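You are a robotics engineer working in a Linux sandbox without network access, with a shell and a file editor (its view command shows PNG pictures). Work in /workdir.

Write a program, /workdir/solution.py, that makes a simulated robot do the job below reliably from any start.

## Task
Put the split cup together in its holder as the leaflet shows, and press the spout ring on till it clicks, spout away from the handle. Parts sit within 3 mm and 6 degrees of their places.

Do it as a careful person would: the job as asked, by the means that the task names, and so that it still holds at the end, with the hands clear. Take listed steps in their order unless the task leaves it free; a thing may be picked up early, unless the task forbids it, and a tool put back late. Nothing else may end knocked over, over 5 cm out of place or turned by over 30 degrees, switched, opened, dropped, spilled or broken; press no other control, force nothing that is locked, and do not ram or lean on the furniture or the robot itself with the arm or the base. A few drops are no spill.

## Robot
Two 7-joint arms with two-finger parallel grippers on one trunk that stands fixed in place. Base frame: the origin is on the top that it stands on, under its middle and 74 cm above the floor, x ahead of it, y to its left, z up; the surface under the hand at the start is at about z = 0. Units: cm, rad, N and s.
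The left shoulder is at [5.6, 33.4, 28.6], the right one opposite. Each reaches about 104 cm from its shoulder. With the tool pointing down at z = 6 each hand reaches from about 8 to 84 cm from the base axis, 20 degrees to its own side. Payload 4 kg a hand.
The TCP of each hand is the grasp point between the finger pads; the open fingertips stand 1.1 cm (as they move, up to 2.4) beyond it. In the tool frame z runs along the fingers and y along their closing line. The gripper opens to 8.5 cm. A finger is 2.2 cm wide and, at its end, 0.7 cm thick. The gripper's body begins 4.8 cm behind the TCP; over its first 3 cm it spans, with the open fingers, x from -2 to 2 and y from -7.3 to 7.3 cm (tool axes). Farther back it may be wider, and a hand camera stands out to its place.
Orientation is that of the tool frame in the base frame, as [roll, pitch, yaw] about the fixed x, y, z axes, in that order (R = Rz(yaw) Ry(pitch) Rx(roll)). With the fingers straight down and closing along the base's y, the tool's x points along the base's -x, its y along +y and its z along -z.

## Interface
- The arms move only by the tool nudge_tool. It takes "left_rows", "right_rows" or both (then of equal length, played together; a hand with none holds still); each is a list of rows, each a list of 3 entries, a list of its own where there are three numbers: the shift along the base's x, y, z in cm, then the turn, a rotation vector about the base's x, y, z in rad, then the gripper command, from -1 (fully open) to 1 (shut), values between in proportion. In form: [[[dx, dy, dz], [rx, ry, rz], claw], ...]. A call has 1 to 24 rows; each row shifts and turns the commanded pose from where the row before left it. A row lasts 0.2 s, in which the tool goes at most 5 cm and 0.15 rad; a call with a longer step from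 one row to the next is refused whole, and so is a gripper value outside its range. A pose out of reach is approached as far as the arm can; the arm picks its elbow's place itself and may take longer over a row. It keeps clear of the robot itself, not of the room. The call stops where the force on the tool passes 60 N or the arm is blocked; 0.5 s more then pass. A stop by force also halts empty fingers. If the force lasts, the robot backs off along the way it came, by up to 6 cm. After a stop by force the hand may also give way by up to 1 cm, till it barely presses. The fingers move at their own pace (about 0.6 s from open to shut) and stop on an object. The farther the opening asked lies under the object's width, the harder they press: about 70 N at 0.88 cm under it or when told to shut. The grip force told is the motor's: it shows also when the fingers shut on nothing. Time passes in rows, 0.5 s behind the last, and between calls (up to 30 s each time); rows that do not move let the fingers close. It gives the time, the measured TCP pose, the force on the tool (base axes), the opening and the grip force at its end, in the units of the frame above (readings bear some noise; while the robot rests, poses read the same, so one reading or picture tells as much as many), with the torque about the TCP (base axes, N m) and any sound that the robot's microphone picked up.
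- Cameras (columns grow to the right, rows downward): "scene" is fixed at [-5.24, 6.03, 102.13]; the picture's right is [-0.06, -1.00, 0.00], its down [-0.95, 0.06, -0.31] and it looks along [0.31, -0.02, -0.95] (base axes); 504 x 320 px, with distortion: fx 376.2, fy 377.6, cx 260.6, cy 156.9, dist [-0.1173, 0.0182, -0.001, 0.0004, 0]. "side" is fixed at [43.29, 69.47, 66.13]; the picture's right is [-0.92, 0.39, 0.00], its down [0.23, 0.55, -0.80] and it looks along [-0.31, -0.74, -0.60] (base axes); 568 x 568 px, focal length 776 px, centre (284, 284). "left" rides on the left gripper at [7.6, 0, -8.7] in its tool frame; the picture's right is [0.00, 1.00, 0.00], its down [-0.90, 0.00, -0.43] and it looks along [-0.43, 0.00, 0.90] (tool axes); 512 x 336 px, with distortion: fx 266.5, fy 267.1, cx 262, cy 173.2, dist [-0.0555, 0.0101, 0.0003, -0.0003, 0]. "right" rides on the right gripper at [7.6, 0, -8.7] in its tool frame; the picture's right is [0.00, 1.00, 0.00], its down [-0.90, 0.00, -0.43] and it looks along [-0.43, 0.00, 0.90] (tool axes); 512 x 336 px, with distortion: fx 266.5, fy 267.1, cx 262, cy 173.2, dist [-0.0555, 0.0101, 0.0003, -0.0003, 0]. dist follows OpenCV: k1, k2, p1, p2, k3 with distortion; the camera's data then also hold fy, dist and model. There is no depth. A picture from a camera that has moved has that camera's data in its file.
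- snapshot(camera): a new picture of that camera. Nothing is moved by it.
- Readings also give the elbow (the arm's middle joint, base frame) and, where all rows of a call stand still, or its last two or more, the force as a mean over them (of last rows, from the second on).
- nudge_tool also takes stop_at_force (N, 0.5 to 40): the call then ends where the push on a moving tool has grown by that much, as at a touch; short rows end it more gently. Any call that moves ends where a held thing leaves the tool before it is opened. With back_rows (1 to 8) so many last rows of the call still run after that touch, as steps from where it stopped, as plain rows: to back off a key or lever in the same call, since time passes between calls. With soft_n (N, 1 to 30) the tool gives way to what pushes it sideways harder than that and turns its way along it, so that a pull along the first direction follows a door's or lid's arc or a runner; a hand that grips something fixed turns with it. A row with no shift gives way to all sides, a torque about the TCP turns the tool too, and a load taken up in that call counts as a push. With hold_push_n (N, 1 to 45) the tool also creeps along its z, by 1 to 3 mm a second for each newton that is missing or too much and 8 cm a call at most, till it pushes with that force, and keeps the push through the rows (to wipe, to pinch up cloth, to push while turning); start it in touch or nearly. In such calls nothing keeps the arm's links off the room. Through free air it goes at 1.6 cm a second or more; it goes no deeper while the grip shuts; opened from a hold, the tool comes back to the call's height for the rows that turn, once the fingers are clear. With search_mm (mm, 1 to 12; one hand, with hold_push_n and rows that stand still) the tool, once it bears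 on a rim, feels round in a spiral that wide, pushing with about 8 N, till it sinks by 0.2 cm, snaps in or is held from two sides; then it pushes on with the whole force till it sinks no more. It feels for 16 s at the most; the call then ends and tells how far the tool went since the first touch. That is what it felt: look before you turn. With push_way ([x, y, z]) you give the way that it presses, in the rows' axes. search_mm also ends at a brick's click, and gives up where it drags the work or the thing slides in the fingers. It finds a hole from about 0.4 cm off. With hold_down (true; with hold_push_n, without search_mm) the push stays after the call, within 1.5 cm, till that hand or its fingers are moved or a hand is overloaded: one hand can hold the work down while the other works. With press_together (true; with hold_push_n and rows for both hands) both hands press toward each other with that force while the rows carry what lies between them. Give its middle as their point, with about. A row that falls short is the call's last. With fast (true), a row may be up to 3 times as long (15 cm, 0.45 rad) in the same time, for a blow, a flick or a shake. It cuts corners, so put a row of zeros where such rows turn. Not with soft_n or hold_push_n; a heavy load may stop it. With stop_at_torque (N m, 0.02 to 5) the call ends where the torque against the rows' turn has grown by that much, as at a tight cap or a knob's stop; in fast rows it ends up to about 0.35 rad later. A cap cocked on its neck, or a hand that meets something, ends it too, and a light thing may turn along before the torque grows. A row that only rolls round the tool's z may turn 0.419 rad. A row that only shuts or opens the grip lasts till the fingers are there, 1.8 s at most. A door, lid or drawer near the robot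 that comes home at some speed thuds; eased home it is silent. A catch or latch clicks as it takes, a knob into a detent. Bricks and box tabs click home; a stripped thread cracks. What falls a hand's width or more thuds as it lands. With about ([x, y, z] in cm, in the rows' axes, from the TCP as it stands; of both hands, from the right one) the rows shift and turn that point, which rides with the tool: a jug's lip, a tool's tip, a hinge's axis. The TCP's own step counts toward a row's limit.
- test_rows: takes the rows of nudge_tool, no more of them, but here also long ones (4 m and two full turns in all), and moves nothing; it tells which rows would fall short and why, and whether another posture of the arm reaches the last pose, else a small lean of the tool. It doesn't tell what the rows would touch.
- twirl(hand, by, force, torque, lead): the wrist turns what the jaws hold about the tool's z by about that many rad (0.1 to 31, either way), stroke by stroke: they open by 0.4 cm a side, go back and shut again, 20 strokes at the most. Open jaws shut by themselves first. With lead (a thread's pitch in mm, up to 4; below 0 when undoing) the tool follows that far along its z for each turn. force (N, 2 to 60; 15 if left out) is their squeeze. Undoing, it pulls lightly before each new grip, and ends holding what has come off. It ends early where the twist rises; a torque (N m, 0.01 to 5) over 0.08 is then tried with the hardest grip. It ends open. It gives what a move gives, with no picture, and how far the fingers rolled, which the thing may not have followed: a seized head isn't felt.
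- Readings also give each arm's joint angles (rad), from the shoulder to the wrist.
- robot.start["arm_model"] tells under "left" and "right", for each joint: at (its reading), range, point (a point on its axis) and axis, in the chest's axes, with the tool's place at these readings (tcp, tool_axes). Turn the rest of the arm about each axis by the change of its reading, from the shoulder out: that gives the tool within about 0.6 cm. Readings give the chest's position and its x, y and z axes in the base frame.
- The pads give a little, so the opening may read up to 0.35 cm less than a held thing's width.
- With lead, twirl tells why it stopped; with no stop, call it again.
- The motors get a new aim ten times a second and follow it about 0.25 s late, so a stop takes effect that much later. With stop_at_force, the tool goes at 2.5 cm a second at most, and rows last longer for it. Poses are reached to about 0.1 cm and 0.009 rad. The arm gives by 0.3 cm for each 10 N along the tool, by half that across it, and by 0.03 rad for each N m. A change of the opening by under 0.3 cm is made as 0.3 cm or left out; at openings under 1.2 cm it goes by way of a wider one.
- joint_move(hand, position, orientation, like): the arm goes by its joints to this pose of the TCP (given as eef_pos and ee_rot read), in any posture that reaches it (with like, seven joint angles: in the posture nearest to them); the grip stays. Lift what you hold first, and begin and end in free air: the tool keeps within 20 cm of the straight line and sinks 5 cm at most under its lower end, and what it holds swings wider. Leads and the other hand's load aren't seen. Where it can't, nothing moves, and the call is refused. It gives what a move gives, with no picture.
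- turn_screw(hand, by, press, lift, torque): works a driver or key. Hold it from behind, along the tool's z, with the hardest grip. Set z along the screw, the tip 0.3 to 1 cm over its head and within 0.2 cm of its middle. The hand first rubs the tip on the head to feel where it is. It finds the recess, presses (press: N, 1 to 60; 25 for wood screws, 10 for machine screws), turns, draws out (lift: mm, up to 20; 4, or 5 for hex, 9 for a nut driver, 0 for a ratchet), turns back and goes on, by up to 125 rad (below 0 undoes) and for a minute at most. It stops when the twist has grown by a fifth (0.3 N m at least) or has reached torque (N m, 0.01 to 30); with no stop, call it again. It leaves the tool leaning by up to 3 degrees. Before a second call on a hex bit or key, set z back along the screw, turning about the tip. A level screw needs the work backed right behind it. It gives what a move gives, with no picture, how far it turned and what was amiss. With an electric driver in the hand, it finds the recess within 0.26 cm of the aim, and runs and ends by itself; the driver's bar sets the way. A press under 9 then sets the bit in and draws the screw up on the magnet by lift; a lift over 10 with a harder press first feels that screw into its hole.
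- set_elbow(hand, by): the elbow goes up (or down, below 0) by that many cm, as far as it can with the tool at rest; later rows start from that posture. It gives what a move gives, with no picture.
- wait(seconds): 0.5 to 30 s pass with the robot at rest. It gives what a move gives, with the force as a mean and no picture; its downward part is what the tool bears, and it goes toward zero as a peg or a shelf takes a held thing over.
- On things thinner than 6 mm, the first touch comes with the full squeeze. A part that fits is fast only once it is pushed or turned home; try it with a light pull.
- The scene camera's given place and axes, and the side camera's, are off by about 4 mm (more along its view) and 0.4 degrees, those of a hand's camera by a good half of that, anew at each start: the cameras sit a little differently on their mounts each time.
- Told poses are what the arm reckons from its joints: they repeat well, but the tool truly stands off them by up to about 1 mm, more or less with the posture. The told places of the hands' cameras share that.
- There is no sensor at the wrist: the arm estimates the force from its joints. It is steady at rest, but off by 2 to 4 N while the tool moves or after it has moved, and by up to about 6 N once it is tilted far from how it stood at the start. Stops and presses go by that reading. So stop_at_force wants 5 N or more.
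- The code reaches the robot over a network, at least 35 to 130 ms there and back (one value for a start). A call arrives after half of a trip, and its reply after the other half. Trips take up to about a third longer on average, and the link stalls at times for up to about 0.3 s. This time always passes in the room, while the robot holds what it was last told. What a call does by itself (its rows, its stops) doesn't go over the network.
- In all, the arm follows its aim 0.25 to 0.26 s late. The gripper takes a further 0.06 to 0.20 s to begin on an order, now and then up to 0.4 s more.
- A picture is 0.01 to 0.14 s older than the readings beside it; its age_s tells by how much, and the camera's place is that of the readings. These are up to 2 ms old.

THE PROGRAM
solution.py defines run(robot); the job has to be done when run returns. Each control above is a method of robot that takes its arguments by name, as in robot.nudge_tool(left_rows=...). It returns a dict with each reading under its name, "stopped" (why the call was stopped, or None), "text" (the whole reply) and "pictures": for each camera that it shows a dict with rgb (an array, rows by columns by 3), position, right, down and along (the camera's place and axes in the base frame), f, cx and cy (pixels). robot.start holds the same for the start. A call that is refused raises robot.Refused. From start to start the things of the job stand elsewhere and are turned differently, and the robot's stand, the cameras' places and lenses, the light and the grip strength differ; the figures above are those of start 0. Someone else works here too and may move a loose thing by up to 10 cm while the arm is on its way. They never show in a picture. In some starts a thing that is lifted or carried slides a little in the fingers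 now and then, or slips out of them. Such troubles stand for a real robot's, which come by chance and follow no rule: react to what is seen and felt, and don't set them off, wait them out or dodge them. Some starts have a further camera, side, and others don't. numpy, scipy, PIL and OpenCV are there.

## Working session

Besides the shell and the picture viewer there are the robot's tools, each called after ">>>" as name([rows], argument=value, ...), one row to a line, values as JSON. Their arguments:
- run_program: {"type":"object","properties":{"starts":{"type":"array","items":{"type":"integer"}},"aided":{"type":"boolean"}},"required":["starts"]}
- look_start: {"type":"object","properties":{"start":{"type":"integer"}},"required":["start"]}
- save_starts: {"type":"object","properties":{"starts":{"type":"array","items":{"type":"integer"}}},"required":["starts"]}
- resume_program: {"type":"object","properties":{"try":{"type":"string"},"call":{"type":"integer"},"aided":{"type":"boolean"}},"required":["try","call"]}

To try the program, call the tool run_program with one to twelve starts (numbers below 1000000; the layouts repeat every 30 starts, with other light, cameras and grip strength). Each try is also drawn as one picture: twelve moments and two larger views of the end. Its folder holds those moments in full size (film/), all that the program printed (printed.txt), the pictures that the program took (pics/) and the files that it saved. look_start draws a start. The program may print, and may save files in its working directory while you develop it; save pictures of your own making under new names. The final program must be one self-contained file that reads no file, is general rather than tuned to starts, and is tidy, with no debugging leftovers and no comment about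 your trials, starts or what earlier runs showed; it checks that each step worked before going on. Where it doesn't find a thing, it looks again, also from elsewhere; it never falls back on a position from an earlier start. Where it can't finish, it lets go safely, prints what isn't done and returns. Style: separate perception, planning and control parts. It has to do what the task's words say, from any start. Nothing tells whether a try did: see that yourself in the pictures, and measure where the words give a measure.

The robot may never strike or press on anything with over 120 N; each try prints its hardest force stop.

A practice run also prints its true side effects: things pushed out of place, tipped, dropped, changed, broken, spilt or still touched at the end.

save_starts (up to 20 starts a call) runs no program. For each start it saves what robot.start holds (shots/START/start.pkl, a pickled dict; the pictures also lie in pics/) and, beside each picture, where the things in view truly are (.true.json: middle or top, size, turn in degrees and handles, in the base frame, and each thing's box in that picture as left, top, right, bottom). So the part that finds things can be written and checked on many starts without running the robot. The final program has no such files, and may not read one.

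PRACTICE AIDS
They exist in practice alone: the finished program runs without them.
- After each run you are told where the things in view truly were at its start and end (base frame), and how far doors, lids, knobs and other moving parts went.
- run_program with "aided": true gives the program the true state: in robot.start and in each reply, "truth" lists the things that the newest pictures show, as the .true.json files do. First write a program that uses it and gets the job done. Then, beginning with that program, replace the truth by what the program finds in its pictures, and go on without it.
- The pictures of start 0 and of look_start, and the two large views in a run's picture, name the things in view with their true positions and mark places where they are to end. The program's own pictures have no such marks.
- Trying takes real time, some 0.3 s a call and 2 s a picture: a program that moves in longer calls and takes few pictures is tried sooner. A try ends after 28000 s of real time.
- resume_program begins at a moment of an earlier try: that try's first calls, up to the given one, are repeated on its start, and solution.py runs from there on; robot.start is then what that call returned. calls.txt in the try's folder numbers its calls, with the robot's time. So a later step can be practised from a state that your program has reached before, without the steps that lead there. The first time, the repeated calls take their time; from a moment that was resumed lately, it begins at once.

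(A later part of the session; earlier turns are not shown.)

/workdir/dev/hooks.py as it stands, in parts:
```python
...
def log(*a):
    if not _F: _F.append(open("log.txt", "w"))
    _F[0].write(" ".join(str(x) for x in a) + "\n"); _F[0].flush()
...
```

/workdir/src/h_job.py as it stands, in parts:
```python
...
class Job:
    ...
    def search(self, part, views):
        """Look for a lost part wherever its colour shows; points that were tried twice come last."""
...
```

View /workdir/runs/032_start140/film.png

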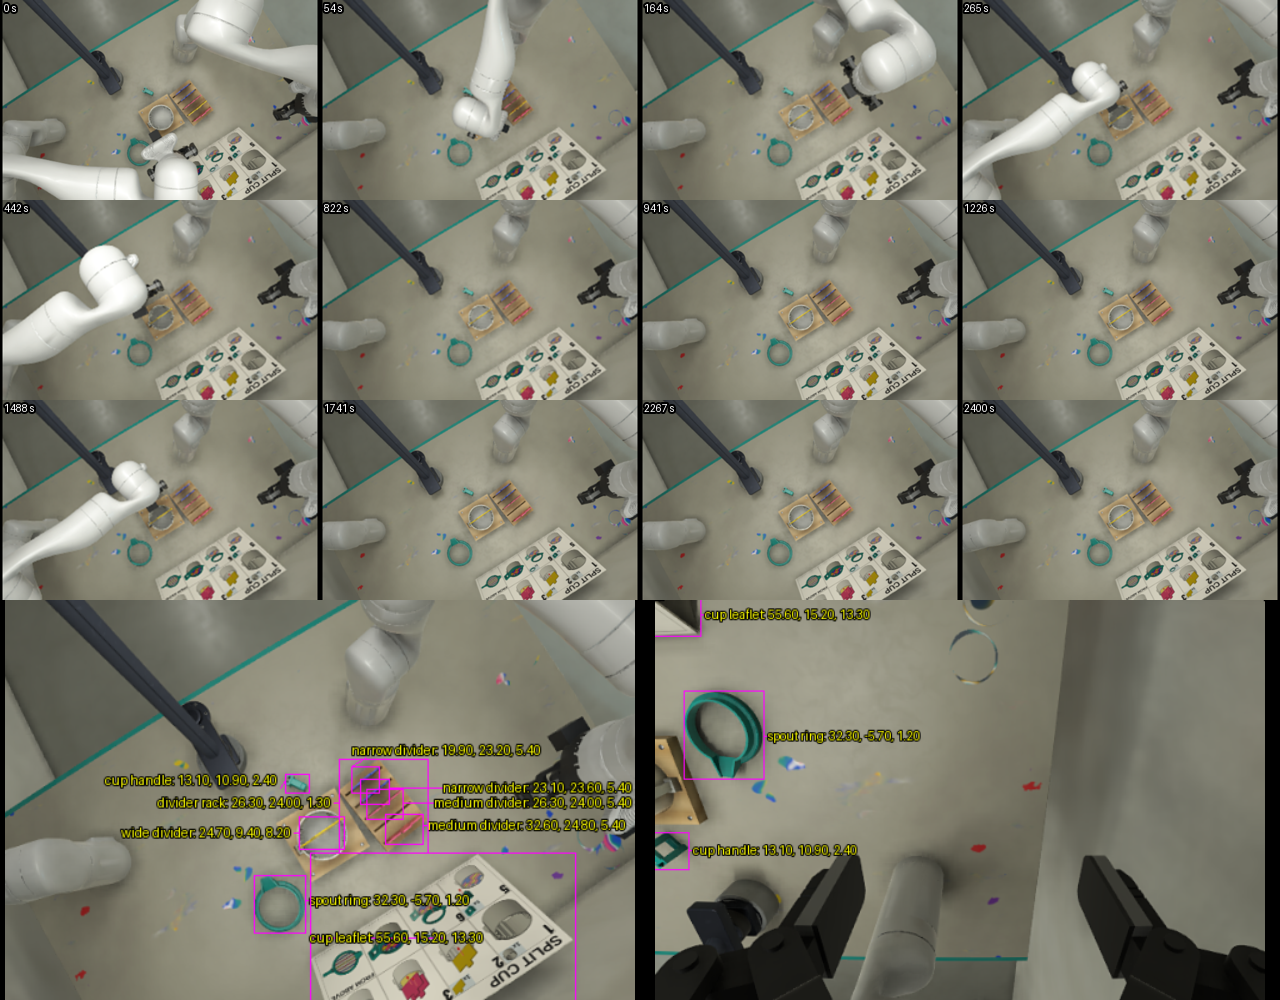

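```bash
cd /workdir; cat src/d_finding.py | sed -n 1,320p
```

```text
# --- Finding things anywhere on the table. ---------------------------------------------

TABLE_LOW, TABLE_HIGH = np.array([-3.0, -SIDE_LIMIT]), np.array([72.0, SIDE_LIMIT])

# How far a thing's shift and turn may be from what is expected.
ON_TABLE = (1.0, 1.0, 0.05, 1e-3, 1e-3, 0.15)
IN_RACK = (0.3, 0.3, 0.05, 0.02, 0.02, 0.05)
ASKEW = (0.3, 0.3, 0.15, 0.03, 0.03, 0.06)
IN_CUP = (0.1, 0.1, 0.1, 0.004, 0.004, 0.03)

# Coloured spots of the leaflet's print: along its y, and up the sheet.
LEAFLET_SPOTS = {"teal": [(12.7, 10.4), (12.7, 8.8), (11.2, 13.4), (5.3, 7.5), (7.3, 9.0), (-4.3, 7.1),
                          (-1.2, 8.3), (-7.2, 8.6), (-9.1, 8.9), (-11.3, 6.6), (-17.4, 6.6), (-14.4, 3.8),
                          (-14.4, 9.4)],
                 "yellow": [(6.0, 21.2), (4.2, 22.3)], "pink": [(-4.0, 21.5), (-6.0, 22.0)],
                 "blue": [(-14.2, 21.8), (-15.6, 20.6)]}


def leaflet_match(views, places, blur):
    """How well the print is seen for each (x, y, yaw) of the leaflet."""
    cos, sin = np.cos(places[:, 2:]), np.sin(places[:, 2:])
    total = np.zeros(len(places))
    for colour, spots in LEAFLET_SPOTS.items():
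        x, y, z = np.array([LEAFLET_SLOPE * up + (0, along, 0) for along, up in spots]).T
        points = np.stack([places[:, :1] + cos * x - sin * y, places[:, 1:2] + sin * x + cos * y,
                           z + 0 * cos], -1)
        for view in views:
            spread = blur * view.focal[0] / view.camera[2, 3]
            seen = np.sqrt(cv2.GaussianBlur(view.colour(colour), (0, 0), spread).clip(0))
            pixels = view.project(points)
            total += np.sum((sample(seen, pixels) - 0.2) * view.inside(pixels), 1)
    return total


def find_leaflet(views):
    def best_of(xs, ys, yaws, blur):
        places = np.stack(np.meshgrid(xs, ys, yaws), -1).reshape(-1, 3)
        match = leaflet_match(views, places, blur)
        return places[match.argmax()], match.max()

    (x, y, yaw), _ = best_of(np.arange(20, 70, 1.4), np.arange(-35, 35, 1.4), np.arange(-0.6, 0.61, 0.1), 0.8)
    steps = np.linspace(-1, 1, 11)
    (x, y, yaw), match = best_of(x + 1.5 * steps, y + 1.5 * steps, yaw + 0.12 * steps, 0.35)
    return upright(x, y, yaw) if match > 5 else None


def patches(view, colour, height, least_area, others):
    """Patches of a colour over the table: middle point, pixels a cm and half size in pixels."""
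    _, _, stats, _ = cv2.connectedComponentsWithStats(
        cv2.morphologyEx((view.colour(colour) > 0.5).astype(np.uint8), cv2.MORPH_CLOSE, np.ones((3, 3))))
    if len(stats) < 2:
        return []
    halves = stats[1:, 2:4] / 2
    points, depths = view.on_level(stats[1:, :2] + halves - 0.5, height)
    scales = view.focal[0] / depths
    keep = (stats[1:, 4] / scales ** 2 > least_area) & view.unhidden(points, others)
    keep &= np.all((points[:, :2] > TABLE_LOW) & (points[:, :2] < TABLE_HIGH), 1)
    return list(zip(points[keep], scales[keep], halves[keep]))


def slide_outline(view, shape, frame, tint, scale, half):
    """The best level shift of a placed shape's outline over a colour map, and its contrast."""
    points, _, out = shape.outline(apply(inverse(frame), view.camera[:3, 3]), 1 / view.focal[0])
    middle = apply(frame, shape.middle)
    centre = view.project(middle)
    offset = max(0.28, 1.4 / scale)
    inner, outer = (view.project(apply(frame, points + side * offset * out)) - centre for side in (-1, 1))
    if len(points) < 10 or np.abs(outer).max() > 300:
        return 0.0, frame
    radius = np.abs(np.vstack([inner, outer])).max(0).astype(int) + 2
    kernel = np.zeros(2 * radius[::-1] + 1, np.float32)
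    for pixels, sign in ((inner, 1), (outer, -1)):
        np.add.at(kernel, tuple((pixels + radius).round().astype(int).T[::-1]), sign / len(points))
    play = (np.abs(half - radius) + 1.5 * scale).astype(int)
    window = cv2.getRectSubPix(tint, tuple(2 * (radius + play) + 1), tuple(centre))
    _, contrast, _, best = cv2.minMaxLoc(cv2.matchTemplate(window, kernel, cv2.TM_CCORR))
    found, _ = view.on_level(centre + best - play, middle[2])
    return contrast, shifted(frame, found[0] - middle)


def guess_poses(view, shape, colour, rests, others, near=None):
    """(contrast, pose) guesses for a shape that rests in one of these poses, shifted over the table."""
    guesses = []
    middle = shape.middle
    least_area = 0.07 * np.prod(np.sort(shape.high - shape.low)[1:])
    for point, scale, half in patches(view, colour, apply(rests[0], middle)[2], least_area, others):
        if near is not None and np.linalg.norm(point[:2] - near[:2]) > 16:
            continue
        tint = cv2.GaussianBlur(view.colour(colour), (0, 0), max(0.6, 0.15 * scale))
        for rest in rests:
            frame = shifted(rest, (point - apply(rest, middle)) * (1, 1, 0))
            guesses.append(slide_outline(view, shape, frame, tint, scale, half))
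    return guesses


def turned(rest, span=2 * np.pi, step=0.175):
    count = int(round(span / step))
    return [upright(0, 0, span * n / count) @ rest for n in range(count)]


def best_distinct(rated, count, alike):
    """The best (merit, pose) pairs, leaving out those that are like a better one."""
    kept = []
    for merit, frame in sorted(rated, key=lambda pair: -pair[0]):
        if len(kept) < count and not any(alike(frame, other) for _, other in kept):
            kept.append((merit, frame))
    return kept


def fit_pose(models, views, frame, spread=ON_TABLE, reaches=(5, 3, 2)):
    """Shift and turn a thing to fit the views: the share of its edges found, and its pose."""
    items = [(model, view) for model in models for view in views]

    def place(x):
        moved = nudged(frame, x)
        return [(moved, view.camera) for _, view in items]

    fit = Fit(items, place, spread, reaches)
    return fit.count.sum() / max(fit.expected.sum(), 40), fit.places[0][0]


def find_resting(views, shape, colour, rests, others, near=None):
    """(merit, pose) pairs for a shape on the table, the best first."""
    guesses = [guess for view in views for guess in guess_poses(view, shape, colour, rests, others, near)]
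    guesses = best_distinct([guess for guess in guesses if guess[0] > 0.2], 8,
                            lambda a, b: np.all(np.less(gap_between(a, b), (2, 0.4))))
    fits = [fit_pose([Outline(shape, colour, others)], views, frame) for _, frame in guesses]
    return best_distinct(fits, 3, lambda a, b: gap_between(a, b)[0] < 1.5)


def spout_aligned(views, ring, others):
    """The ring's pose turned about its axis to where the views show the spout, if they do."""
    probes = [(x, y, 2.0) for x, y in ((-0.7, -6.1), (0.7, -6.1), (-0.6, -6.7), (0.6, -6.7),
                                       (-1.8, -6.2), (1.8, -6.2), (-1.45, -6.9), (1.45, -6.9))]
    frames = [ring @ turn for turn in turned(np.eye(4), step=0.035)]
    points = np.vstack([apply(frame, probes) for frame in frames])
    contrast = np.zeros(len(frames))
    for view in views:
        pixels = view.project(points)
        seen = view.inside(pixels) & view.unhidden(points, others, RING.colour)
        tints = (sample(view.colour(RING.colour), pixels[None])[0] - 0.5) * seen
        contrast += tints.reshape(-1, 8) @ np.repeat([0.25, -0.25], 4)
    contrast = gaussian_filter(contrast, 1.0, mode="wrap")
    log("SPOUT", round(contrast.max(), 2), "at", np.degrees(wrap(0.035 * contrast.argmax())).round(), "here", round(contrast[0], 2))  # DEV
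    return frames[contrast.argmax()] if contrast.max() > 0.55 else ring


def fit_part(kind, views, frame, spread, others):
    """The share of a part's edges that the views show near this pose, and its exact pose."""
    model = Outline(kind.shape, kind.colour, others)
    merit, frame = fit_pose([model], views, frame, spread, (8, 5, 3, 2, 2))
    if kind is RING:
        merit, frame = fit_pose([model], views, spout_aligned(views, frame, others), spread, (4, 3, 2))
    return merit, frame


def find_cup(views, others):
    """The cup's pose: its holder gives the place, the block under its rail the direction."""
    found = []
    for _, holder in find_resting(views, HOLDER, "wood", turned(np.eye(4), np.pi / 2), others):
        models = [Outline(HOLDER, "wood", others + [Body(CUP, holder)]), Rim()]
        fits = [fit_pose(models, [view], holder, (1, 1, 0.3, 1e-4, 1e-4, 0.15)) for view in views]
        found.append((np.mean(sorted(merit for merit, _ in fits)[-2:]), holder))
    merit, holder = max(found, key=lambda pair: pair[0], default=(0, None))
    if merit < 0.5:
        return None

    def wood_at_block(cup):
        points = apply(cup, [(x, -5.95, RAIL_FOOT) for x in (-0.7, 0, 0.7)])
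        shares = [sample(view.colour("wood"), view.project(points)[None]).mean() for view in views
                  if view.inside(view.project(points)).all()
                  and view.unhidden(points, [Body(CUP_WALL, cup)]).all()]
        return np.mean(shares) if shares else 0.5

    return min((holder @ quarter for quarter in turned(np.eye(4), step=np.pi / 2)), key=wood_at_block)


def find_rack(views, others):
    found = find_resting(views, RACK, "wood", turned(np.eye(4), np.pi), others)
    return found[0][1] if found and found[0][0] > 0.3 else None


def find_racked(views, rack, kind):
    """(merit, pose) pairs for dividers of this kind in the rack's slots, the best first."""
    model = Outline(kind.shape, kind.colour, [Body(RACK, rack)])
    spread = (0.2, 0.2, 0.03, 0.01, 0.01, 0.02)
    fits = [fit_pose([model], views, rack @ pose((x, 0, RACK_FLOOR)), spread, (4, 2)) for x in RACK_SLOTS]
    return sorted(fits, key=lambda pair: -pair[0])


def calibrate(views, cup, others):
    """From views round the cup: the cup's pose and the camera's mount, or None if they do not fit."""
    models = [Outline(HOLDER, "wood", others + [Body(CUP, cup)]), Rim(others)]
    items = [(model, view) for view in views for model in models]

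    def place(x):
        moved, mount = cup @ upright(*x[:3]), pose(x[3:6], x[6:])
        return [(moved, view.told @ mount) for _, view in items]

    fit = Fit(items, place, (1, 1, 0.1, 0.25, 0.25, 0.35, 0.005, 0.005, 0.005), (12, 8, 5, 3, 2, 2))
    if np.sum(fit.support[::2] > 0.6) < 2:
        return None
    return fit.places[0][0], pose(fit.x[3:6], fit.x[6:])


# --- Finding a part that has fallen and may lie any way round. -------------------------

CELL = 0.45


def traces(views, colour, others, near=None):
    """Points on the table where a colour shows that no known thing accounts for, the clear and near first."""
    sightings = []
    for view in views:
        pixels = np.argwhere(view.colour(colour) > 0.5)[:, ::-1]
        if len(pixels) == 0:
            continue
        points, depths = view.on_level(pixels, 0)
        known = [body for body in others if body.colour == colour or body.shape is LEAFLET]
        keep = np.all((points[:, :2] > TABLE_LOW) & (points[:, :2] < TABLE_HIGH), 1)
        keep[keep] = view.unhidden(points[keep], known)
        areas = np.zeros(view.image.shape[:2], np.float32)
        areas[tuple(pixels[keep].T[::-1])] = (depths[keep] / view.focal[0]) ** 2
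        solid = cv2.morphologyEx((areas > 0).astype(np.uint8), cv2.MORPH_OPEN, np.ones((4, 4)))
        count, labels, stats, middles = cv2.connectedComponentsWithStats(solid)
        for n in range(1, count):
            patch = areas[labels == n]
            compact = min(1.0, 4 * len(patch) / stats[n, 2:4].max() ** 2)
            sightings.append((view.on_level(middles[n], 2.0)[0][0], min(patch.sum() * compact, 30)))
    found = []
    while sightings:
        points, weights = map(np.array, zip(*sightings))
        close = np.linalg.norm(points[:, None] - points, axis=2) < 5
        remoteness = 0 if near is None else np.linalg.norm((points - near)[:, :2], axis=1) / 20
        group = close[np.argmax(close @ weights ** 2 / (1 + remoteness ** 2) ** 2)]
        if weights[group].max() > 2:
            found.append(np.average(points[group], 0, weights[group] ** 2))
        sightings = [sighting for sighting, used in zip(sightings, group) if not used]
    return found


def colour_field(views, colour, corner, counts, others):
    """For each cell of a grid, how well the views that see it agree that it has the colour."""
    points = corner + CELL * np.indices(counts).reshape(3, -1).T
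    agree, looks = np.full(len(points), 0.35), np.full(len(points), 0.5)
    for view in views:
        pixels = view.project(points)
        seen = view.inside(pixels)
        seen[seen] = view.unhidden(points[seen], others, colour)
        agree[seen] += map_coordinates(view.colour(colour), pixels[seen].T[::-1], order=1)
        looks += seen
    return ((agree / looks) ** 3 * (points[:, 2] > -0.3)).reshape(counts)


def search_field(field, corner, shape):
    """(merit, pose) pairs for a shape in a colour field: the best of many random poses, improved."""
    random = np.random.default_rng(0)
    cloud = random.uniform(shape.low - 0.9, shape.high + 0.9, (5000, 3))
    distance = shape.distance(cloud)
    inner, outer = cloud[distance < 0][:70], cloud[(distance > 0.5) & (distance < 0.9)][:70]
    probes = np.vstack([inner, outer]) - shape.middle
    weights = np.concatenate([np.full(len(inner), 1 / len(inner)), np.full(len(outer), -0.6 / len(outer))])

    def merits(grid, middles, turns):
        cells = (middles[:, :, None] + turns.as_matrix() @ probes.T - corner[:, None]) / CELL
        return map_coordinates(grid, cells.transpose(1, 0, 2), order=1) @ weights

    odds = gaussian_filter(field ** 2, 0.3 * shape.radius / CELL).ravel() ** 2 + 1e-12
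    cells = np.unravel_index(random.choice(len(odds), 20000, p=odds / odds.sum()), field.shape)
    middles, turns = corner + CELL * np.transpose(cells), Rotation.from_quat(random.normal(size=(20000, 4)))
    soft = gaussian_filter(field, 1.0)
    best = np.argsort(-merits(soft, middles, turns))[:200]
    for stride in np.geomspace(0.9, 0.12, 16):
        parents = np.repeat(best, 14)
        strides = stride * (np.arange(len(parents)) % 14 > 0)[:, None]
        middles = middles[parents] + 0.6 * strides * random.normal(size=(len(parents), 3))
        turns = Rotation.from_rotvec(strides / shape.radius * random.normal(size=(len(parents), 3))) * turns[parents]
        rated = merits(soft if stride > 0.5 else field, middles, turns)
        best = rated.reshape(-1, 14).argmax(1) + 14 * np.arange(len(best))
    return [(rated[n], pose(middles[n], turns[n].as_rotvec()) @ pose(-shape.middle)) for n in best]


def find_fallen(views, kind, point, others):
    """The pose that best fits the views for a part near a point."""
    half = kind.shape.radius + 4.5
    corner = np.array([point[0] - half, point[1] - half, -CELL])
    counts = (np.array([2 * half, 2 * half, 16]) / CELL).astype(int)
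    found = search_field(colour_field(views, kind.colour, corner, counts, others), corner, kind.shape)
    guesses = best_distinct(found, 8, lambda a, b: kind.apart(a, b) < 1.5)
    model, rated = Outline(kind.shape, kind.colour, others), []
    for _, guess in guesses:
        def place(x):
            return [(guess @ nudged(pose(kind.shape.middle), x) @ pose(-kind.shape.middle), view.camera)
                    for view in views]

        fit = Fit([(model, view) for view in views], place, (0.6, 0.6, 0.6, 0.15, 0.15, 0.15), (8, 6, 4, 3, 2))
        rated.append((fit.count.sum() - 0.4 * fit.expected.sum(), fit.places[0][0]))
    log("FALLEN", kind.name, [round(a) for a, _ in rated])  # DEV
    return max(rated, key=lambda pair: pair[0])[1]


def settled(kind, frame):
    """The pose set down flat on the table, or None if it is far from any way of resting there."""
    for down in kind.downs:
        turn = turn_onto(frame[:3, :3] @ unit(down), -UP)
        if np.linalg.norm(turn) < 0.1 and kind.shape.underside(frame) < 0.5:
            middle = pose(apply(frame, kind.shape.middle))
            return kind.shape.raised(middle @ pose(turn=turn) @ inverse(middle) @ frame, 0)
    return None
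```

```bash
cd /workdir; ls dev; grep -n "snapshot" runs/032_start140/log.txt | sed -n 10,26p; ls runs/032_start140/pics | head -30; python3 - <<'E'
import re,glob,collections
c=collections.Counter()
for f in glob.glob('/workdir/runs/027*/log.txt')+glob.glob('/workdir/runs/025*/log.txt'):
    for l in open(f):
        m=re.search(r'(left|right) n.* e\[([^\]]*)\]',l)
        if m:
            y=int(m[2].split(',')[1])*(1 if m[1]=='left' else -1); c[m[1],max(40,y//4*4)]+=1
print(sorted(c.items()))
E
```

```text
build.sh
cs.py
e1.py
e10.py
e11.py
e12.py
e13.py
e2.py
e3.py
e4.py
e5.py
e6.py
e7.py
e8.py
e9.py
ed.py
elb.py
elb2.py
fallen.pkl
flip.py
hooks.py
lg.sh
lib0.py
mont.py
p0.py
p1.py
p2.py
pics.py
press.py
q.py
qplot.py
scan.py
src_v0
src_v1
src_v2
src_v3
src_v4
src_v5
src_v6
sum.py
t1.py
t10.py
t11.py
t12.py
t13.py
t14.py
t15.py
t16.py
t17.py
t18.py
t19.py
t2.py
t20.py
t21.py
t3.py
t4.py
t5.py
t6.py
t7.py
t8.py
t9.py
truth_.py
vis.py
34:   #44 snapshot {'camera': 'right'} pic 10
39:   #51 snapshot {'camera': 'right'} pic 11
51:   #62 snapshot {'camera': 'left'} pic 12
54:   #64 snapshot {'camera': 'left'} pic 13
67:   #76 snapshot {'camera': 'right'} pic 14
69:   #79 snapshot {'camera': 'right'} pic 15
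74:   #86 snapshot {'camera': 'left'} pic 16
76:   #89 snapshot {'camera': 'left'} pic 17
81:   #93 snapshot {'camera': 'scene'} pic 18
85:   #97 snapshot {'camera': 'left'} pic 19
87:   #100 snapshot {'camera': 'left'} pic 20
89:   #103 snapshot {'camera': 'left'} pic 21
96:   #107 snapshot {'camera': 'left'} pic 22
98:   #110 snapshot {'camera': 'left'} pic 23
100:   #113 snapshot {'camera': 'left'} pic 24
106:   #116 snapshot {'camera': 'left'} pic 25
108:   #119 snapshot {'camera': 'left'} pic 26
000_left.json
000_left.png
000_right.json
000_right.png
000_scene.json
000_scene.png
000_side.json
000_side.png
013_scene.json
013_scene.png
016_right.json
016_right.png
020_right.json
020_right.png
027_left.json
027_left.png
030_left.json
030_left.png
035_left.json
035_left.png
038_left.json
038_left.png
042_left.json
042_left.png
049_right.json
049_right.png
053_right.json
053_right.png
062_right.json
062_right.png
[(('left', 40), 2420), (('left', 44), 3), (('left', 48), 1), (('left', 56), 1), (('right', 40), 1817), (('right', 44), 1), (('right', 52), 1), (('right', 56), 11)]
```

```bash
cd /workdir; ls runs/032_start140/pics | sed -n 31,60p | grep png | tr '\n' ' '; cat dev/t18.py | head -40; cat src/b_models.py; cat dev/mont.py; grep -n "class View" -A75 src/c_vision.py
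```

```text
076_left.png 078_left.png 093_right.png 096_right.png 1000_left.png 1003_left.png 1010_right.png 105_left.png 108_left.png 113_scene.png 117_left.png 121_left.png 124_left.png 129_left.png 133_left.png from t16 import *
from t9 import solve
res=pickle.load(open('fallen.pkl','rb'))
for n in [int(a) for a in sys.argv[1:]] or res:
    D,sc,part,far,near=load(FILES[n]); t=time.time()
    fr=res[n]; s=settled(part.kind,fr); part.where=fr if s is None else s
    print(n,part.kind.name,D['truth']['centre'],'flat' if s is not None else 'askew',' > '.join(solve(sc,[part],sc.cup@STEPS[D['n']][1])),'%.1f'%(time.time()-t),flush=True)


# --- The parts. Each one's origin is at the middle of its underside, z up. ------------

HOLDER_HALF, HOLDER_TOP = 7.2, 2.0
CUP_RADIUS, CUP_FLOOR, CUP_RIM = 5.0, 1.0, 8.6
RIM_MIDDLE, RAIL_FOOT, RAIL_TOP = 4.82, 2.8, 7.6
RING_RESTS, RING_HOME = 8.0, 7.8
DIVIDER_BODY, DIVIDER_TOP, TAB_WIDTH = 7.5, 9.5, 2.4
DIVIDER_WIDTHS = {"yellow": 9.3, "pink": 8.7, "blue": 6.9}
HANDLE_TOP = 4.8
RING_SKIRT, RING_DECK, RING_TOP, COLLAR = 0.76, 1.0, 2.39, (4.32, 4.63)


def divider_shape(width):
    """Flat across x; the tab stands on the middle of the upper edge."""
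    sides, half = (-0.15, 0.15), TAB_WIDTH / 2
    tab = [(half, DIVIDER_BODY), (half, DIVIDER_TOP - 0.4), (half - 0.4, DIVIDER_TOP)]
    return Shape([box(sides, (-width / 2, width / 2), (0, DIVIDER_BODY)),
                  np.array([(x, s * y, z) for x in sides for s in (-1, 1) for y, z in tab])], 0.2)


def handle_shape():
    """The T-slot opens toward -y; the loop stands out toward +y."""
    tall = (0, HANDLE_TOP)
    solids = [box((-1.1, 1.1), (-1.5, -1.1), tall),
              box((-0.68, 0.68), (-1.3, 2.0), (0, 0.8), 0.1),
              box((-0.68, 0.68), (-1.3, 2.0), (HANDLE_TOP - 0.8, HANDLE_TOP), 0.1),
              box((-0.7, 0.7), (1.08, 2.19), tall, 0.14)]
    for side in (-1, 1):
        solids += [box((side * 0.76, side * 1.1), (-2.19, -1.4), tall),
                   box((side * 0.35, side * 1.1), (-2.19, -1.92), tall)]
    return Shape(solids, 0.12)


def ring_shape():
    """A skirt, a deck and a collar; the spout points toward -y through a gap in the collar."""
    angles = np.linspace(-np.pi / 2, 1.5 * np.pi, 49)
    solids = []
    for n in range(48):
        sector = angles[n:n + 2]
        solids.append(revolve([(5.1, 0), (5.36, 0), (5.36, RING_DECK), (5.1, RING_DECK)], sector))
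        solids.append(revolve([(r, z) for r in (COLLAR[0], 5.15) for z in (RING_SKIRT, RING_DECK)], sector))
        if 3 <= n < 45:
            solids.append(revolve([(r, z) for r in COLLAR for z in (RING_SKIRT, RING_TOP)], sector))
    wall = [(1.62, -4.0, 1.0), (1.87, -4.25, 1.0), (1.62, -4.0, RING_TOP), (1.87, -4.25, RING_TOP),
            (0.75, -7.0, 2.0), (1.0, -7.0, 2.0), (0.75, -7.0, RING_TOP), (1.0, -7.0, RING_TOP)]
    floor = [(1.7, -4.14, 0.9), (1.7, -4.14, 1.15), (0.9, -7.0, 2.0), (0.9, -7.0, 2.1)]
    mirror = np.array([-1, 1, 1])
    return Shape(solids + [np.array(wall), wall * mirror, np.vstack([floor, floor * mirror])], 0.3)


@dataclass(eq=False)
class Kind:
    """A sort of part. Its underside meets the cup at the height entry; below guided it is in its guide.

    twins are the turns that leave it looking the same, downs the directions in which it can rest.
    """
    name: str
    shape: Shape
    colour: str
    entry: float
    guided: float
    twins: list
    downs: list

    def apart(self, a, b):
        """How far the part at pose a is from covering itself at pose b."""
        corners = self.shape.corners
        return min(np.linalg.norm(apply(a @ twin, corners) - apply(b, corners), axis=1).max()
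                   for twin in self.twins)


YELLOW, PINK, BLUE = DIVIDERS = [
    Kind(f"{colour} divider", divider_shape(width), colour, CUP_RIM, 7.55, [pose(), pose(turn=np.pi * UP)], [X, -X])
    for colour, width in DIVIDER_WIDTHS.items()]
HANDLE = Kind("handle", handle_shape(), "teal", RAIL_TOP, 7.0, [pose(), pose(HANDLE_TOP * UP, np.pi * Y)],
              [-UP, UP, -Y, 0.13 * Y + X, 0.13 * Y - X])
RING = Kind("spout ring", ring_shape(), "teal", CUP_RIM, 8.2, [pose()], [-UP])

# The leaflet's steps: each part with its pose in the cup, whose rail faces -y.
STEPS = [(kind, upright(x, 0, 0, CUP_FLOOR))
         for kind, x in ((YELLOW, 0), (PINK, 1.5), (PINK, -1.5), (BLUE, 3), (BLUE, -3))]
STEPS += [(HANDLE, upright(0, -7.3, np.pi, RAIL_FOOT)), (RING, upright(0, 0, np.pi, RING_RESTS))]

HOLDER = Shape([box((-HOLDER_HALF, HOLDER_HALF), (-HOLDER_HALF, HOLDER_HALF), (0, HOLDER_TOP))], 0.3)
CUP_WALL = Shape([revolve([(r, z) for r in (4.65, CUP_RADIUS) for z in (HOLDER_TOP, CUP_RIM)], (a, a + np.pi / 12))
                  for a in np.arange(24) * np.pi / 12], 0.7)
CUP = Shape(CUP_WALL.solids + [box((-1.1, 1.1), (-6.2, -4.7), (1.0, RAIL_FOOT)),
                               box((-0.7, 0.7), (-5.7, -4.7), (RAIL_FOOT, RAIL_TOP))], 0.7)
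RACK_HALF, RACK_TOP, RACK_FLOOR = (8.2, 5.4), 2.6, 0.6
RACK = Shape([box((-RACK_HALF[0], RACK_HALF[0]), (-RACK_HALF[1], RACK_HALF[1]), (0, RACK_TOP))], 0.3)
RACK_SLOTS = 3.2 * np.arange(-2, 3)

# The leaflet's origin is the middle of its foot; the sheet leans back toward +x.
LEAFLET_SLOPE = np.array([np.cos(1.1), 0, np.sin(1.1)])
LEAFLET = Shape([np.array([(x, y, z) for y in (-21, 21)
                           for x, z in ((0, 0), (13.6, 26.7), (19.5, 0))], float)], 1.0)

# The arms keep before the leaflet's back and within SIDE_LIMIT to either side, as if walls stood there.
# A wall's origin is on its face.
SIDE_LIMIT = 65.0
WALL = Shape([box((0, 5), (-100, 100), (0, 100))], 50.0)
SIDES = [Body(WALL, upright(0, side * SIDE_LIMIT, side * np.pi / 2)) for side in (-1, 1)]
MAST = Shape([cylinder(4.8, (0, 9), 16), box((-12, 7.4), (-2.55, 2.55), (9, 11)),
              np.vstack([box((-3, 1), (-2, 2), (11,)), box((-16, -12), (-2, 2), (60,))])], 1.0)
SHOULDERS = {"left": np.array([6.0, 33.2, 28.6]), "right": np.array([6.0, -33.2, 28.6])}
ARM_BASE = Shape([cylinder(5.0, (0, 33), 12)], 1.5)
ROBOT = [Body(MAST, np.eye(4))] + [Body(ARM_BASE, pose(at * (1, 1, 0))) for at in SHOULDERS.values()]


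# --- The gripper, in the tool frame. ---------------------------------------------------

FULL_OPENING = 8.5


def fingertip(opening):
    """How far the fingertips stand beyond the TCP; they swing out on their links as they shut."""
    return np.sqrt(5.7 ** 2 - (opening / 2 - 0.5) ** 2) - 3.2


def finger_solids(opening):
    tip, half = fingertip(opening), opening / 2
    elbow = 5.9 + 0.17 * opening
    solids = []
    for side in (-1, 1):
        solids += [box((-1.1, 1.1), (side * half, side * (half + 0.7)), (tip - 3.8, tip)),
                   box((-0.8, 0.8), (side * half, side * (half + 1.3)), (tip - 3.8, tip - 0.6))]
        links = [(half, tip - 3.8), (half + 1.4, tip - 3.8), (half + 3.1, tip - 4.6),
                 (elbow, tip - 9.2), (0.6, -8.0)]
        solids.append(np.array([(x, side * y, z) for x in (-1.9, 1.9) for y, z in links]))
    return solids


@lru_cache(maxsize=None)
def _gripper(opening):
    return Shape(finger_solids(opening) + [
        box((-2, 2), (-4.3, 4.3), (-10, -4.8)), cylinder(4.0, (-26, -9.5), 8), cylinder(6.0, (-36, -26), 8),
        box((3, 10), (-1.8, 1.8), (-12.5, -7.8)), box((3, 8.3), (-4.5, 4.5), (-18.5, -12.5)),
        box((-5.4, -3), (-1.8, 1.8), (-12.5, -8.2))], 0.6)


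def gripper(opening):
    """The whole hand with its cameras and wrist."""
    return _gripper(round(float(np.clip(opening, 0, FULL_OPENING)), 1))
import sys
from PIL import Image, ImageDraw
def mont(files,out,cols=2,scale=1.5,rot=False):
    ims=[Image.open(f).convert('RGB') for f in files]
    w=int(max(i.width for i in ims)*scale); h=int(max(i.height for i in ims)*scale)
    W=Image.new('RGB',(w*cols,h*((len(ims)+cols-1)//cols)))
    for k,(im,f) in enumerate(zip(ims,files)):
        im=im.resize((int(im.width*scale),int(im.height*scale)),Image.LANCZOS)
        ImageDraw.Draw(im).text((3,3),'/'.join(f.split('/')[-3:]),fill=(255,0,0))
        W.paste(im,((k%cols)*w,(k//cols)*h))
    W.save(out)
if __name__=='__main__':
    mont(sys.argv[4:],sys.argv[1],int(sys.argv[2]),float(sys.argv[3]))
34:class View:
35-    """One picture, with its camera's lens and place."""
36-
37-    def __init__(self, picture, tool=None, opening=None):
38-        self.image = balanced(picture["rgb"])
39-        self.focal = np.array([picture["f"], picture.get("fy", picture["f"])])
40-        self.centre = np.array([picture["cx"], picture["cy"]])
41-        self.lens = np.array(picture.get("dist", np.zeros(5)), float)
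42-        self.told = np.eye(4)
43-        axes = np.column_stack([picture["right"], picture["down"], picture["along"]])
44-        self.told[:3, :3] = Rotation.from_matrix(axes).as_matrix()
45-        self.told[:3, 3] = picture["position"]
46-        self.camera, self.tool = self.told, tool
47-        self.fingers = [] if tool is None else [Body(Shape(finger_solids(opening), 5), tool)]
48-        self._hsv = cv2.cvtColor(cv2.GaussianBlur(self.image, (0, 0), 0.5) / 255, cv2.COLOR_RGB2HSV)
49-        self._maps = {}
50-
51-    def correct(self, mount):
52-        """Allow for how the camera truly sits on its mount."""
53-        self.camera = self.told @ mount
54-        return self
55-
56-    def colour(self, name):
57-        """How much each pixel has the named colour, from 0 to 1."""
58-        if name not in self._maps:
59-            hue, saturation, value = cv2.split(self._hsv)
60-            self._maps[name] = ramp(value, 0.07, 0.04) * np.max(
61-                [ramp(-np.abs((hue - middle + 180) % 360 - 180), -half, 8) * ramp(-saturation, -most, 0.1)
62-                 * ramp(saturation, least, 0.4 * min(least, 0.35)) for middle, half, least, most in COLOURS[name]], 0)
63-        return self._maps[name]
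64-
65-    def pixels(self, local):
66-        """Pixels of points given in the camera's frame."""
67-        depth = np.maximum(local[..., 2], 1e-3)
68-        x, y = np.clip(local[..., 0] / depth, -1.6, 1.6), np.clip(local[..., 1] / depth, -1.6, 1.6)
69-        k1, k2, p1, p2, k3 = self.lens
70-        r2 = x * x + y * y
71-        scale = 1 + r2 * (k1 + r2 * (k2 + r2 * k3))
72-        bent = np.stack([x * scale + 2 * p1 * x * y + p2 * (r2 + 2 * x * x),
73-                         y * scale + p1 * (r2 + 2 * y * y) + 2 * p2 * x * y], -1)
74-        return bent * self.focal + self.centre
75-
76-    def project(self, points):
77-        return self.pixels(apply(inverse(self.camera), points))
78-
79-    def on_level(self, pixels, height):
80-        """The points at this height that the pixels show, and their depths."""
81-        matrix = np.array([[self.focal[0], 0, self.centre[0]], [0, self.focal[1], self.centre[1]], [0, 0, 1]])
82-        rays = cv2.undistortPoints(np.reshape(pixels, (-1, 1, 2)).astype(float), matrix, self.lens)[:, 0]
83-        rays = np.column_stack([rays, np.ones(len(rays))]) @ self.camera[:3, :3].T
84-        depths = (height - self.camera[2, 3]) / np.minimum(rays[:, 2], -1e-3)
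85-        return self.camera[:3, 3] + rays * depths[:, None], depths
86-
87-    def inside(self, pixels, border=0):
88-        size = np.array(self.image.shape[1::-1])
89-        return np.all((pixels >= border) & (pixels <= size - 1 - border), -1)
90-
91-    def unhidden(self, points, others=(), colour=None):
92-        """Which points have no finger or other body before them, and not that colour right behind."""
93-        nearest, blends = np.full(len(points), np.inf), np.zeros(len(points), bool)
94-        for margin, group in ((0.3, self.fingers), (0.15, others)):
95-            for body in group:
96-                back = inverse(body.frame)
97-                hit = body.shape.first_hit(apply(back, self.camera[:3, 3]), apply(back, points), margin)
98-                blends[hit < nearest] = colour is not None and body.colour == colour
99-                nearest = np.minimum(nearest, hit)
100-        return (nearest > 1) & ~blends
101-
102-    def shows(self, body, others):
103-        """The share of a body's visible edges that have its colour just inside them."""
104-        shape = body.shape
105-        points = apply(body.frame, shape.points - 0.17 * unit(shape.normals_a + shape.normals_b))
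106-        pixels = self.project(points)
107-        pixels = pixels[self.inside(pixels) & self.unhidden(points, others)]
108-        return sample(self.colour(body.colour), pixels[None]).mean() if len(pixels) > 8 else 0.0
109-
```

```bash
cd /workdir; P=runs/032_start140/pics; python3 dev/mont.py v/a.png 3 1.0 $P/117_left.png $P/121_left.png $P/124_left.png $P/129_left.png $P/133_left.png $P/108_left.png; cat dev/t16.py; cat $P/117_left.json | head -c 900; sed -n 1,33p src/c_vision.py; sed -n 110,240p src/c_vision.py
```

```text
from p0 import *
import pickle
def load(f):
    D=pickle.load(open(f,'rb')); sc=Scene(); sc.leaflet,sc.cup,sc.rack=D['leaflet'],D['cup'],D['rack']
    for i,(p,q) in enumerate(zip(sc.parts,D['parts'])): p.where=q[0]; p.placed=q[2] and i!=D['lost']
    mk=lambda L:[View(p,t,o).correct(m) for s,p,t,o,m,tr in L]
    return D,sc,sc.parts[D['lost']],mk(D['far']),mk(D['near'])
FILES=sorted(glob.glob('../runs/014*/drop*.pkl'))
if __name__=='__main__':
  ims=[]; res={}
  sel=[int(a) for a in sys.argv[1:]] or range(len(FILES))
  for n in sel:
    f=FILES[n]; D,sc,part,far,near=load(f); T=D['truth']; t=time.time()
    if not T: print(n,'no truth'); continue
    c=np.array(T['centre']); pts=traces(far,part.kind.colour,sc.bodies(part)); t1=time.time()-t
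    d=[round(float(np.linalg.norm(p[:2]-c[:2])),1) for p in pts]
    pt=pts[int(np.argmin(d))] if d and min(d)<8 else c
    import p0; out=[]; p0.log=lambda *a: out.append(a[2])
    fr=find_fallen(near+far,part.kind,pt,sc.bodies(part)); m,fr=fit_part(part.kind,near+far,fr,ASKEW,sc.bodies(part)); res[n]=fr
    print(n,f[8:],part.kind.name,c,T['tilt'],len(near),'tr',d[:4],'| %.2f'%m,'err',(apply(fr,part.kind.shape.middle)-c).round(1),'tilt %.0f'%np.degrees(np.arccos(fr[2,2])),sorted(out[0])[::-1][:3],'%.1f %.1f'%(t1,time.time()-t),flush=True)
    v=(near+far)[1]; im=np.clip(v.image,0,255).astype(np.uint8).copy()
    px=v.project(apply(fr,part.kind.shape.points))
    for q in px: cv2.circle(im,tuple(q.round().astype(int)),0,(0,255,0),1)
    ims.append(cv2.getRectSubPix(im,(170,170),tuple(v.project(c))))
  vis.save(ims,'../v/m.png',7)
  pickle.dump(res,open('fallen.pkl','wb'))
{"position": [6.91, 12.42, 30.77], "right": [-0.0026, 1.0, 0.0003], "down": [0.9046, 0.0022, 0.4264], "along": [0.4264, 0.0014, -0.9046], "f": 266.5, "cx": 262.0, "cy": 173.2, "fy": 267.1, "dist": [-0.0555, 0.0101, 0.0003, -0.0003, 0], "model": "radial", "age_s": 0.094}

# =====================================================================================
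# Perception
# =====================================================================================

# Middle and half width of the hue in degrees, then least and most saturation. Yellow and teal pale in glare.
COLOURS = {"wood": [(32, 17, 0.15, 0.56)], "yellow": [(43, 18, 0.55, 2), (60, 10, 0.33, 2)],
           "pink": [(348, 30, 0.33, 2)], "blue": [(238, 24, 0.34, 2)],
           "teal": [(177, 17, 0.33, 2), (184, 15, 0.23, 2)]}

# Pixels between samples across an edge; the power that keeps a blurred edge in its place.
STEP, GAMMA = 0.5, 1.35


def ramp(values, middle, width):
    return np.clip((values - middle) / width + 0.5, 0, 1)


def balanced(rgb):
    """The picture with the colour cast taken out, so that the table is grey."""
    image = rgb.astype(np.float32) + 4
    pixels = image[::4, ::4].reshape(-1, 3)
    usable = (pixels.min(1) > 50) & (pixels.max(1) < 254)
    if usable.sum() < 100:
        return image
    chroma = np.log(pixels[usable] / pixels[usable][:, 1:2])
    chroma = chroma[np.abs(chroma).max(1) < max(0.4, np.median(np.abs(chroma).max(1)))]
    counts, reds, blues = np.histogram2d(chroma[:, 0], chroma[:, 2], 40, [(-0.4, 0.4)] * 2)
    red, blue = np.unravel_index(cv2.GaussianBlur(counts, (0, 0), 1.0).argmax(), counts.shape)
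    return image / np.exp([reds[red] + 0.01, 0, blues[blue] + 0.01]).astype(np.float32)



def sample(image, pixels):
    pixels = pixels.astype(np.float32)
    return cv2.remap(image, pixels[..., 0], pixels[..., 1], cv2.INTER_LINEAR,
                     borderMode=cv2.BORDER_REPLICATE)


def steepest_fall(profiles, allowed):
    """Index, with a fraction, and size of the steepest fall in each row."""
    offsets = np.arange(-4, 5)
    kernel = (-offsets * np.exp(-0.5 * (offsets * STEP / 0.6) ** 2)).astype(np.float32)
    fall = cv2.filter2D(profiles.astype(np.float32), -1, kernel[None] / kernel[:4].sum(),
                        borderType=cv2.BORDER_REPLICATE)
    peak = np.zeros(fall.shape, bool)
    peak[:, 1:-1] = (fall[:, 1:-1] >= fall[:, :-2]) & (fall[:, 1:-1] > fall[:, 2:])
    merit = fall * peak * allowed
    best = np.clip(merit.argmax(1), 1, fall.shape[1] - 2)
    rows = np.arange(len(fall))
    before, at, after = (fall[rows, best + k] for k in (-1, 0, 1))
    fraction = np.clip(0.5 * (before - after) / np.minimum(before - 2 * at + after, -1e-9), -0.5, 0.5)
    return best + fraction, np.where(merit.max(1) > 0, at, 0)


class Outline:
    """The silhouette of a coloured shape."""

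    def __init__(self, shape, colour, others=()):
        self.shape, self.colour, self.others = shape, colour, others

    def edges(self, view, eye):
        return self.shape.outline(eye, 1 / view.focal[0])

    def locate(self, view, lines, offsets, reach):
        """Along each line of pixels, where the colour ends, and whether it clearly does."""
        rows = np.arange(len(lines))[:, None]
        kernel = np.array([[1, 1, 1, 1, 0, 0, 0, -1, -1, -1, -1]], np.float32) / 4
        drop = cv2.filter2D(sample(view.colour(self.colour), lines), -1, kernel,
                            borderType=cv2.BORDER_REPLICATE)
        rough = (drop * (np.abs(offsets) <= reach) * (1 - 0.4 * (offsets / reach) ** 2)).argmax(1)
        rough = np.clip(rough, 6, len(offsets) - 7)[:, None]
        colours = 255 * (sample(view.image, lines) / 255) ** GAMMA
        inner = colours[rows, rough + np.arange(-6, -3)].mean(1)
        outer = unit(colours[rows, rough + np.arange(4, 7)].mean(1) + 2.5)
        own = unit(inner - np.sum(inner * outer, 1, keepdims=True) * outer)
        near = np.abs(np.arange(len(offsets)) - rough) <= 4
        index, size = steepest_fall(np.sum(colours * own[:, None], 2), near)
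        return offsets[0] + index * STEP, (drop[rows, rough][:, 0] > 0.4) & (size > 1.0)


class Rim:
    """The middle line of the cup's rim, which is lighter than what lies to either side."""

    def __init__(self, others=()):
        self.others, self.colour = others, None

    def edges(self, view, eye):
        radial = revolve([(1, 0)], np.arange(180) * 2 * np.pi / 180)
        return radial * RIM_MIDDLE + UP * CUP_RIM, np.cross(UP, radial), radial

    def locate(self, view, lines, offsets, reach):
        light = sample(view.image, lines).min(2)
        kernel = np.array([[-1, -1, -1, 0, 0, 2, 2, 2, 0, 0, -1, -1, -1]], np.float32)
        ridge = cv2.filter2D(light, -1, kernel, borderType=cv2.BORDER_REPLICATE)
        crest = (ridge * (np.abs(offsets) <= reach) * (1 - 0.4 * (offsets / reach) ** 2)).argmax(1)
        steps = np.arange(len(offsets)) - crest[:, None]
        outer, fall = steepest_fall(light, (steps >= 0) & (steps <= 6))
        inner, rise = steepest_fall(-light, (steps <= 0) & (steps >= -6))
        return offsets[0] + (inner + outer) / 2 * STEP, np.minimum(rise, fall) > 0.04 * light.max(1)


class Match:
    """A model's edge points, each paired with the edge found beside it in a picture."""

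    def __init__(self, model, view, frame, camera, reach):
        self.view = view
        to_camera = inverse(camera) @ frame
        points, tangents, out = model.edges(view, inverse(to_camera)[:3, 3])
        at, ahead, outside = (view.pixels(apply(to_camera, points + 0.02 * way))
                              for way in (0, tangents, out))
        normals = unit((ahead - at)[:, ::-1] * [1, -1])
        normals *= np.sign(np.sum(normals * (outside - at), 1))[:, None]
        seen = view.inside(at, 4)
        seen[seen] = view.unhidden(apply(view.camera @ to_camera, points[seen]), model.others, model.colour)
        points, at, normals = points[seen], at[seen], normals[seen]
        self.expected = len(points)
        shift, found = np.zeros(0), np.zeros(0, bool)
        if self.expected:
            offsets = np.arange(-reach - 3, reach + 3.01, STEP)
            lines = at[:, None] + offsets[None, :, None] * normals[:, None]
            shift, found = model.locate(view, lines, offsets, reach)
        self.points, self.normals = points[found], normals[found]
        self.targets = at[found] + shift[found, None] * self.normals

    def errors(self, frame, camera):
        at = self.view.pixels(apply(inverse(camera) @ frame, self.points))
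        return np.sum((at - self.targets) * self.normals, 1)


class Fit:
    """Numbers that make models' edges fall on the pictures' edges.

    items are (model, view) pairs; place(x) gives a (model pose, camera pose) pair for each.
    spread says how far from zero each number is expected to lie. Afterwards x holds the numbers,
    support the share of each item's edge points that was confirmed and count their number.
    """

    def __init__(self, items, place, spread, reaches=(8, 5, 3, 2, 2), start=None):
        spread = np.asarray(spread, float)
        self.x = np.zeros(len(spread)) if start is None else np.array(start, float)
        for reach in reaches:
            self.matches = [Match(model, view, *poses, reach)
                            for (model, view), poses in zip(items, place(self.x))]
            for scale in (reach / 2, reach / 3, reach / 4, reach / 5):
                self._descend(place, spread, scale)
        self.places = place(self.x)
        self.count = np.array([np.sum(np.abs(match.errors(*poses)) < 1.0)
                               for match, poses in zip(self.matches, self.places)])
        self.expected = np.array([match.expected for match in self.matches])
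        self.support = self.count / np.maximum(self.expected, 1)

    def _errors(self, places):
        return np.concatenate([match.errors(*poses) for match, poses in zip(self.matches, places)])

    def _descend(self, place, spread, scale):
        errors = self._errors(place(self.x))
        slopes = np.column_stack([(self._errors(place(self.x + 1e-4 * axis)) - errors) / 1e-4
                                  for axis in np.eye(len(self.x))])
        weights = 1 / (1 + (errors / scale) ** 2) ** 2 / max(1.0, scale) ** 2
        stiffness = slopes.T @ (slopes * weights[:, None]) + np.diag(spread ** -2)
        self.x = self.x - np.linalg.solve(stiffness, slopes.T @ (weights * errors) + self.x / spread ** 2)
```

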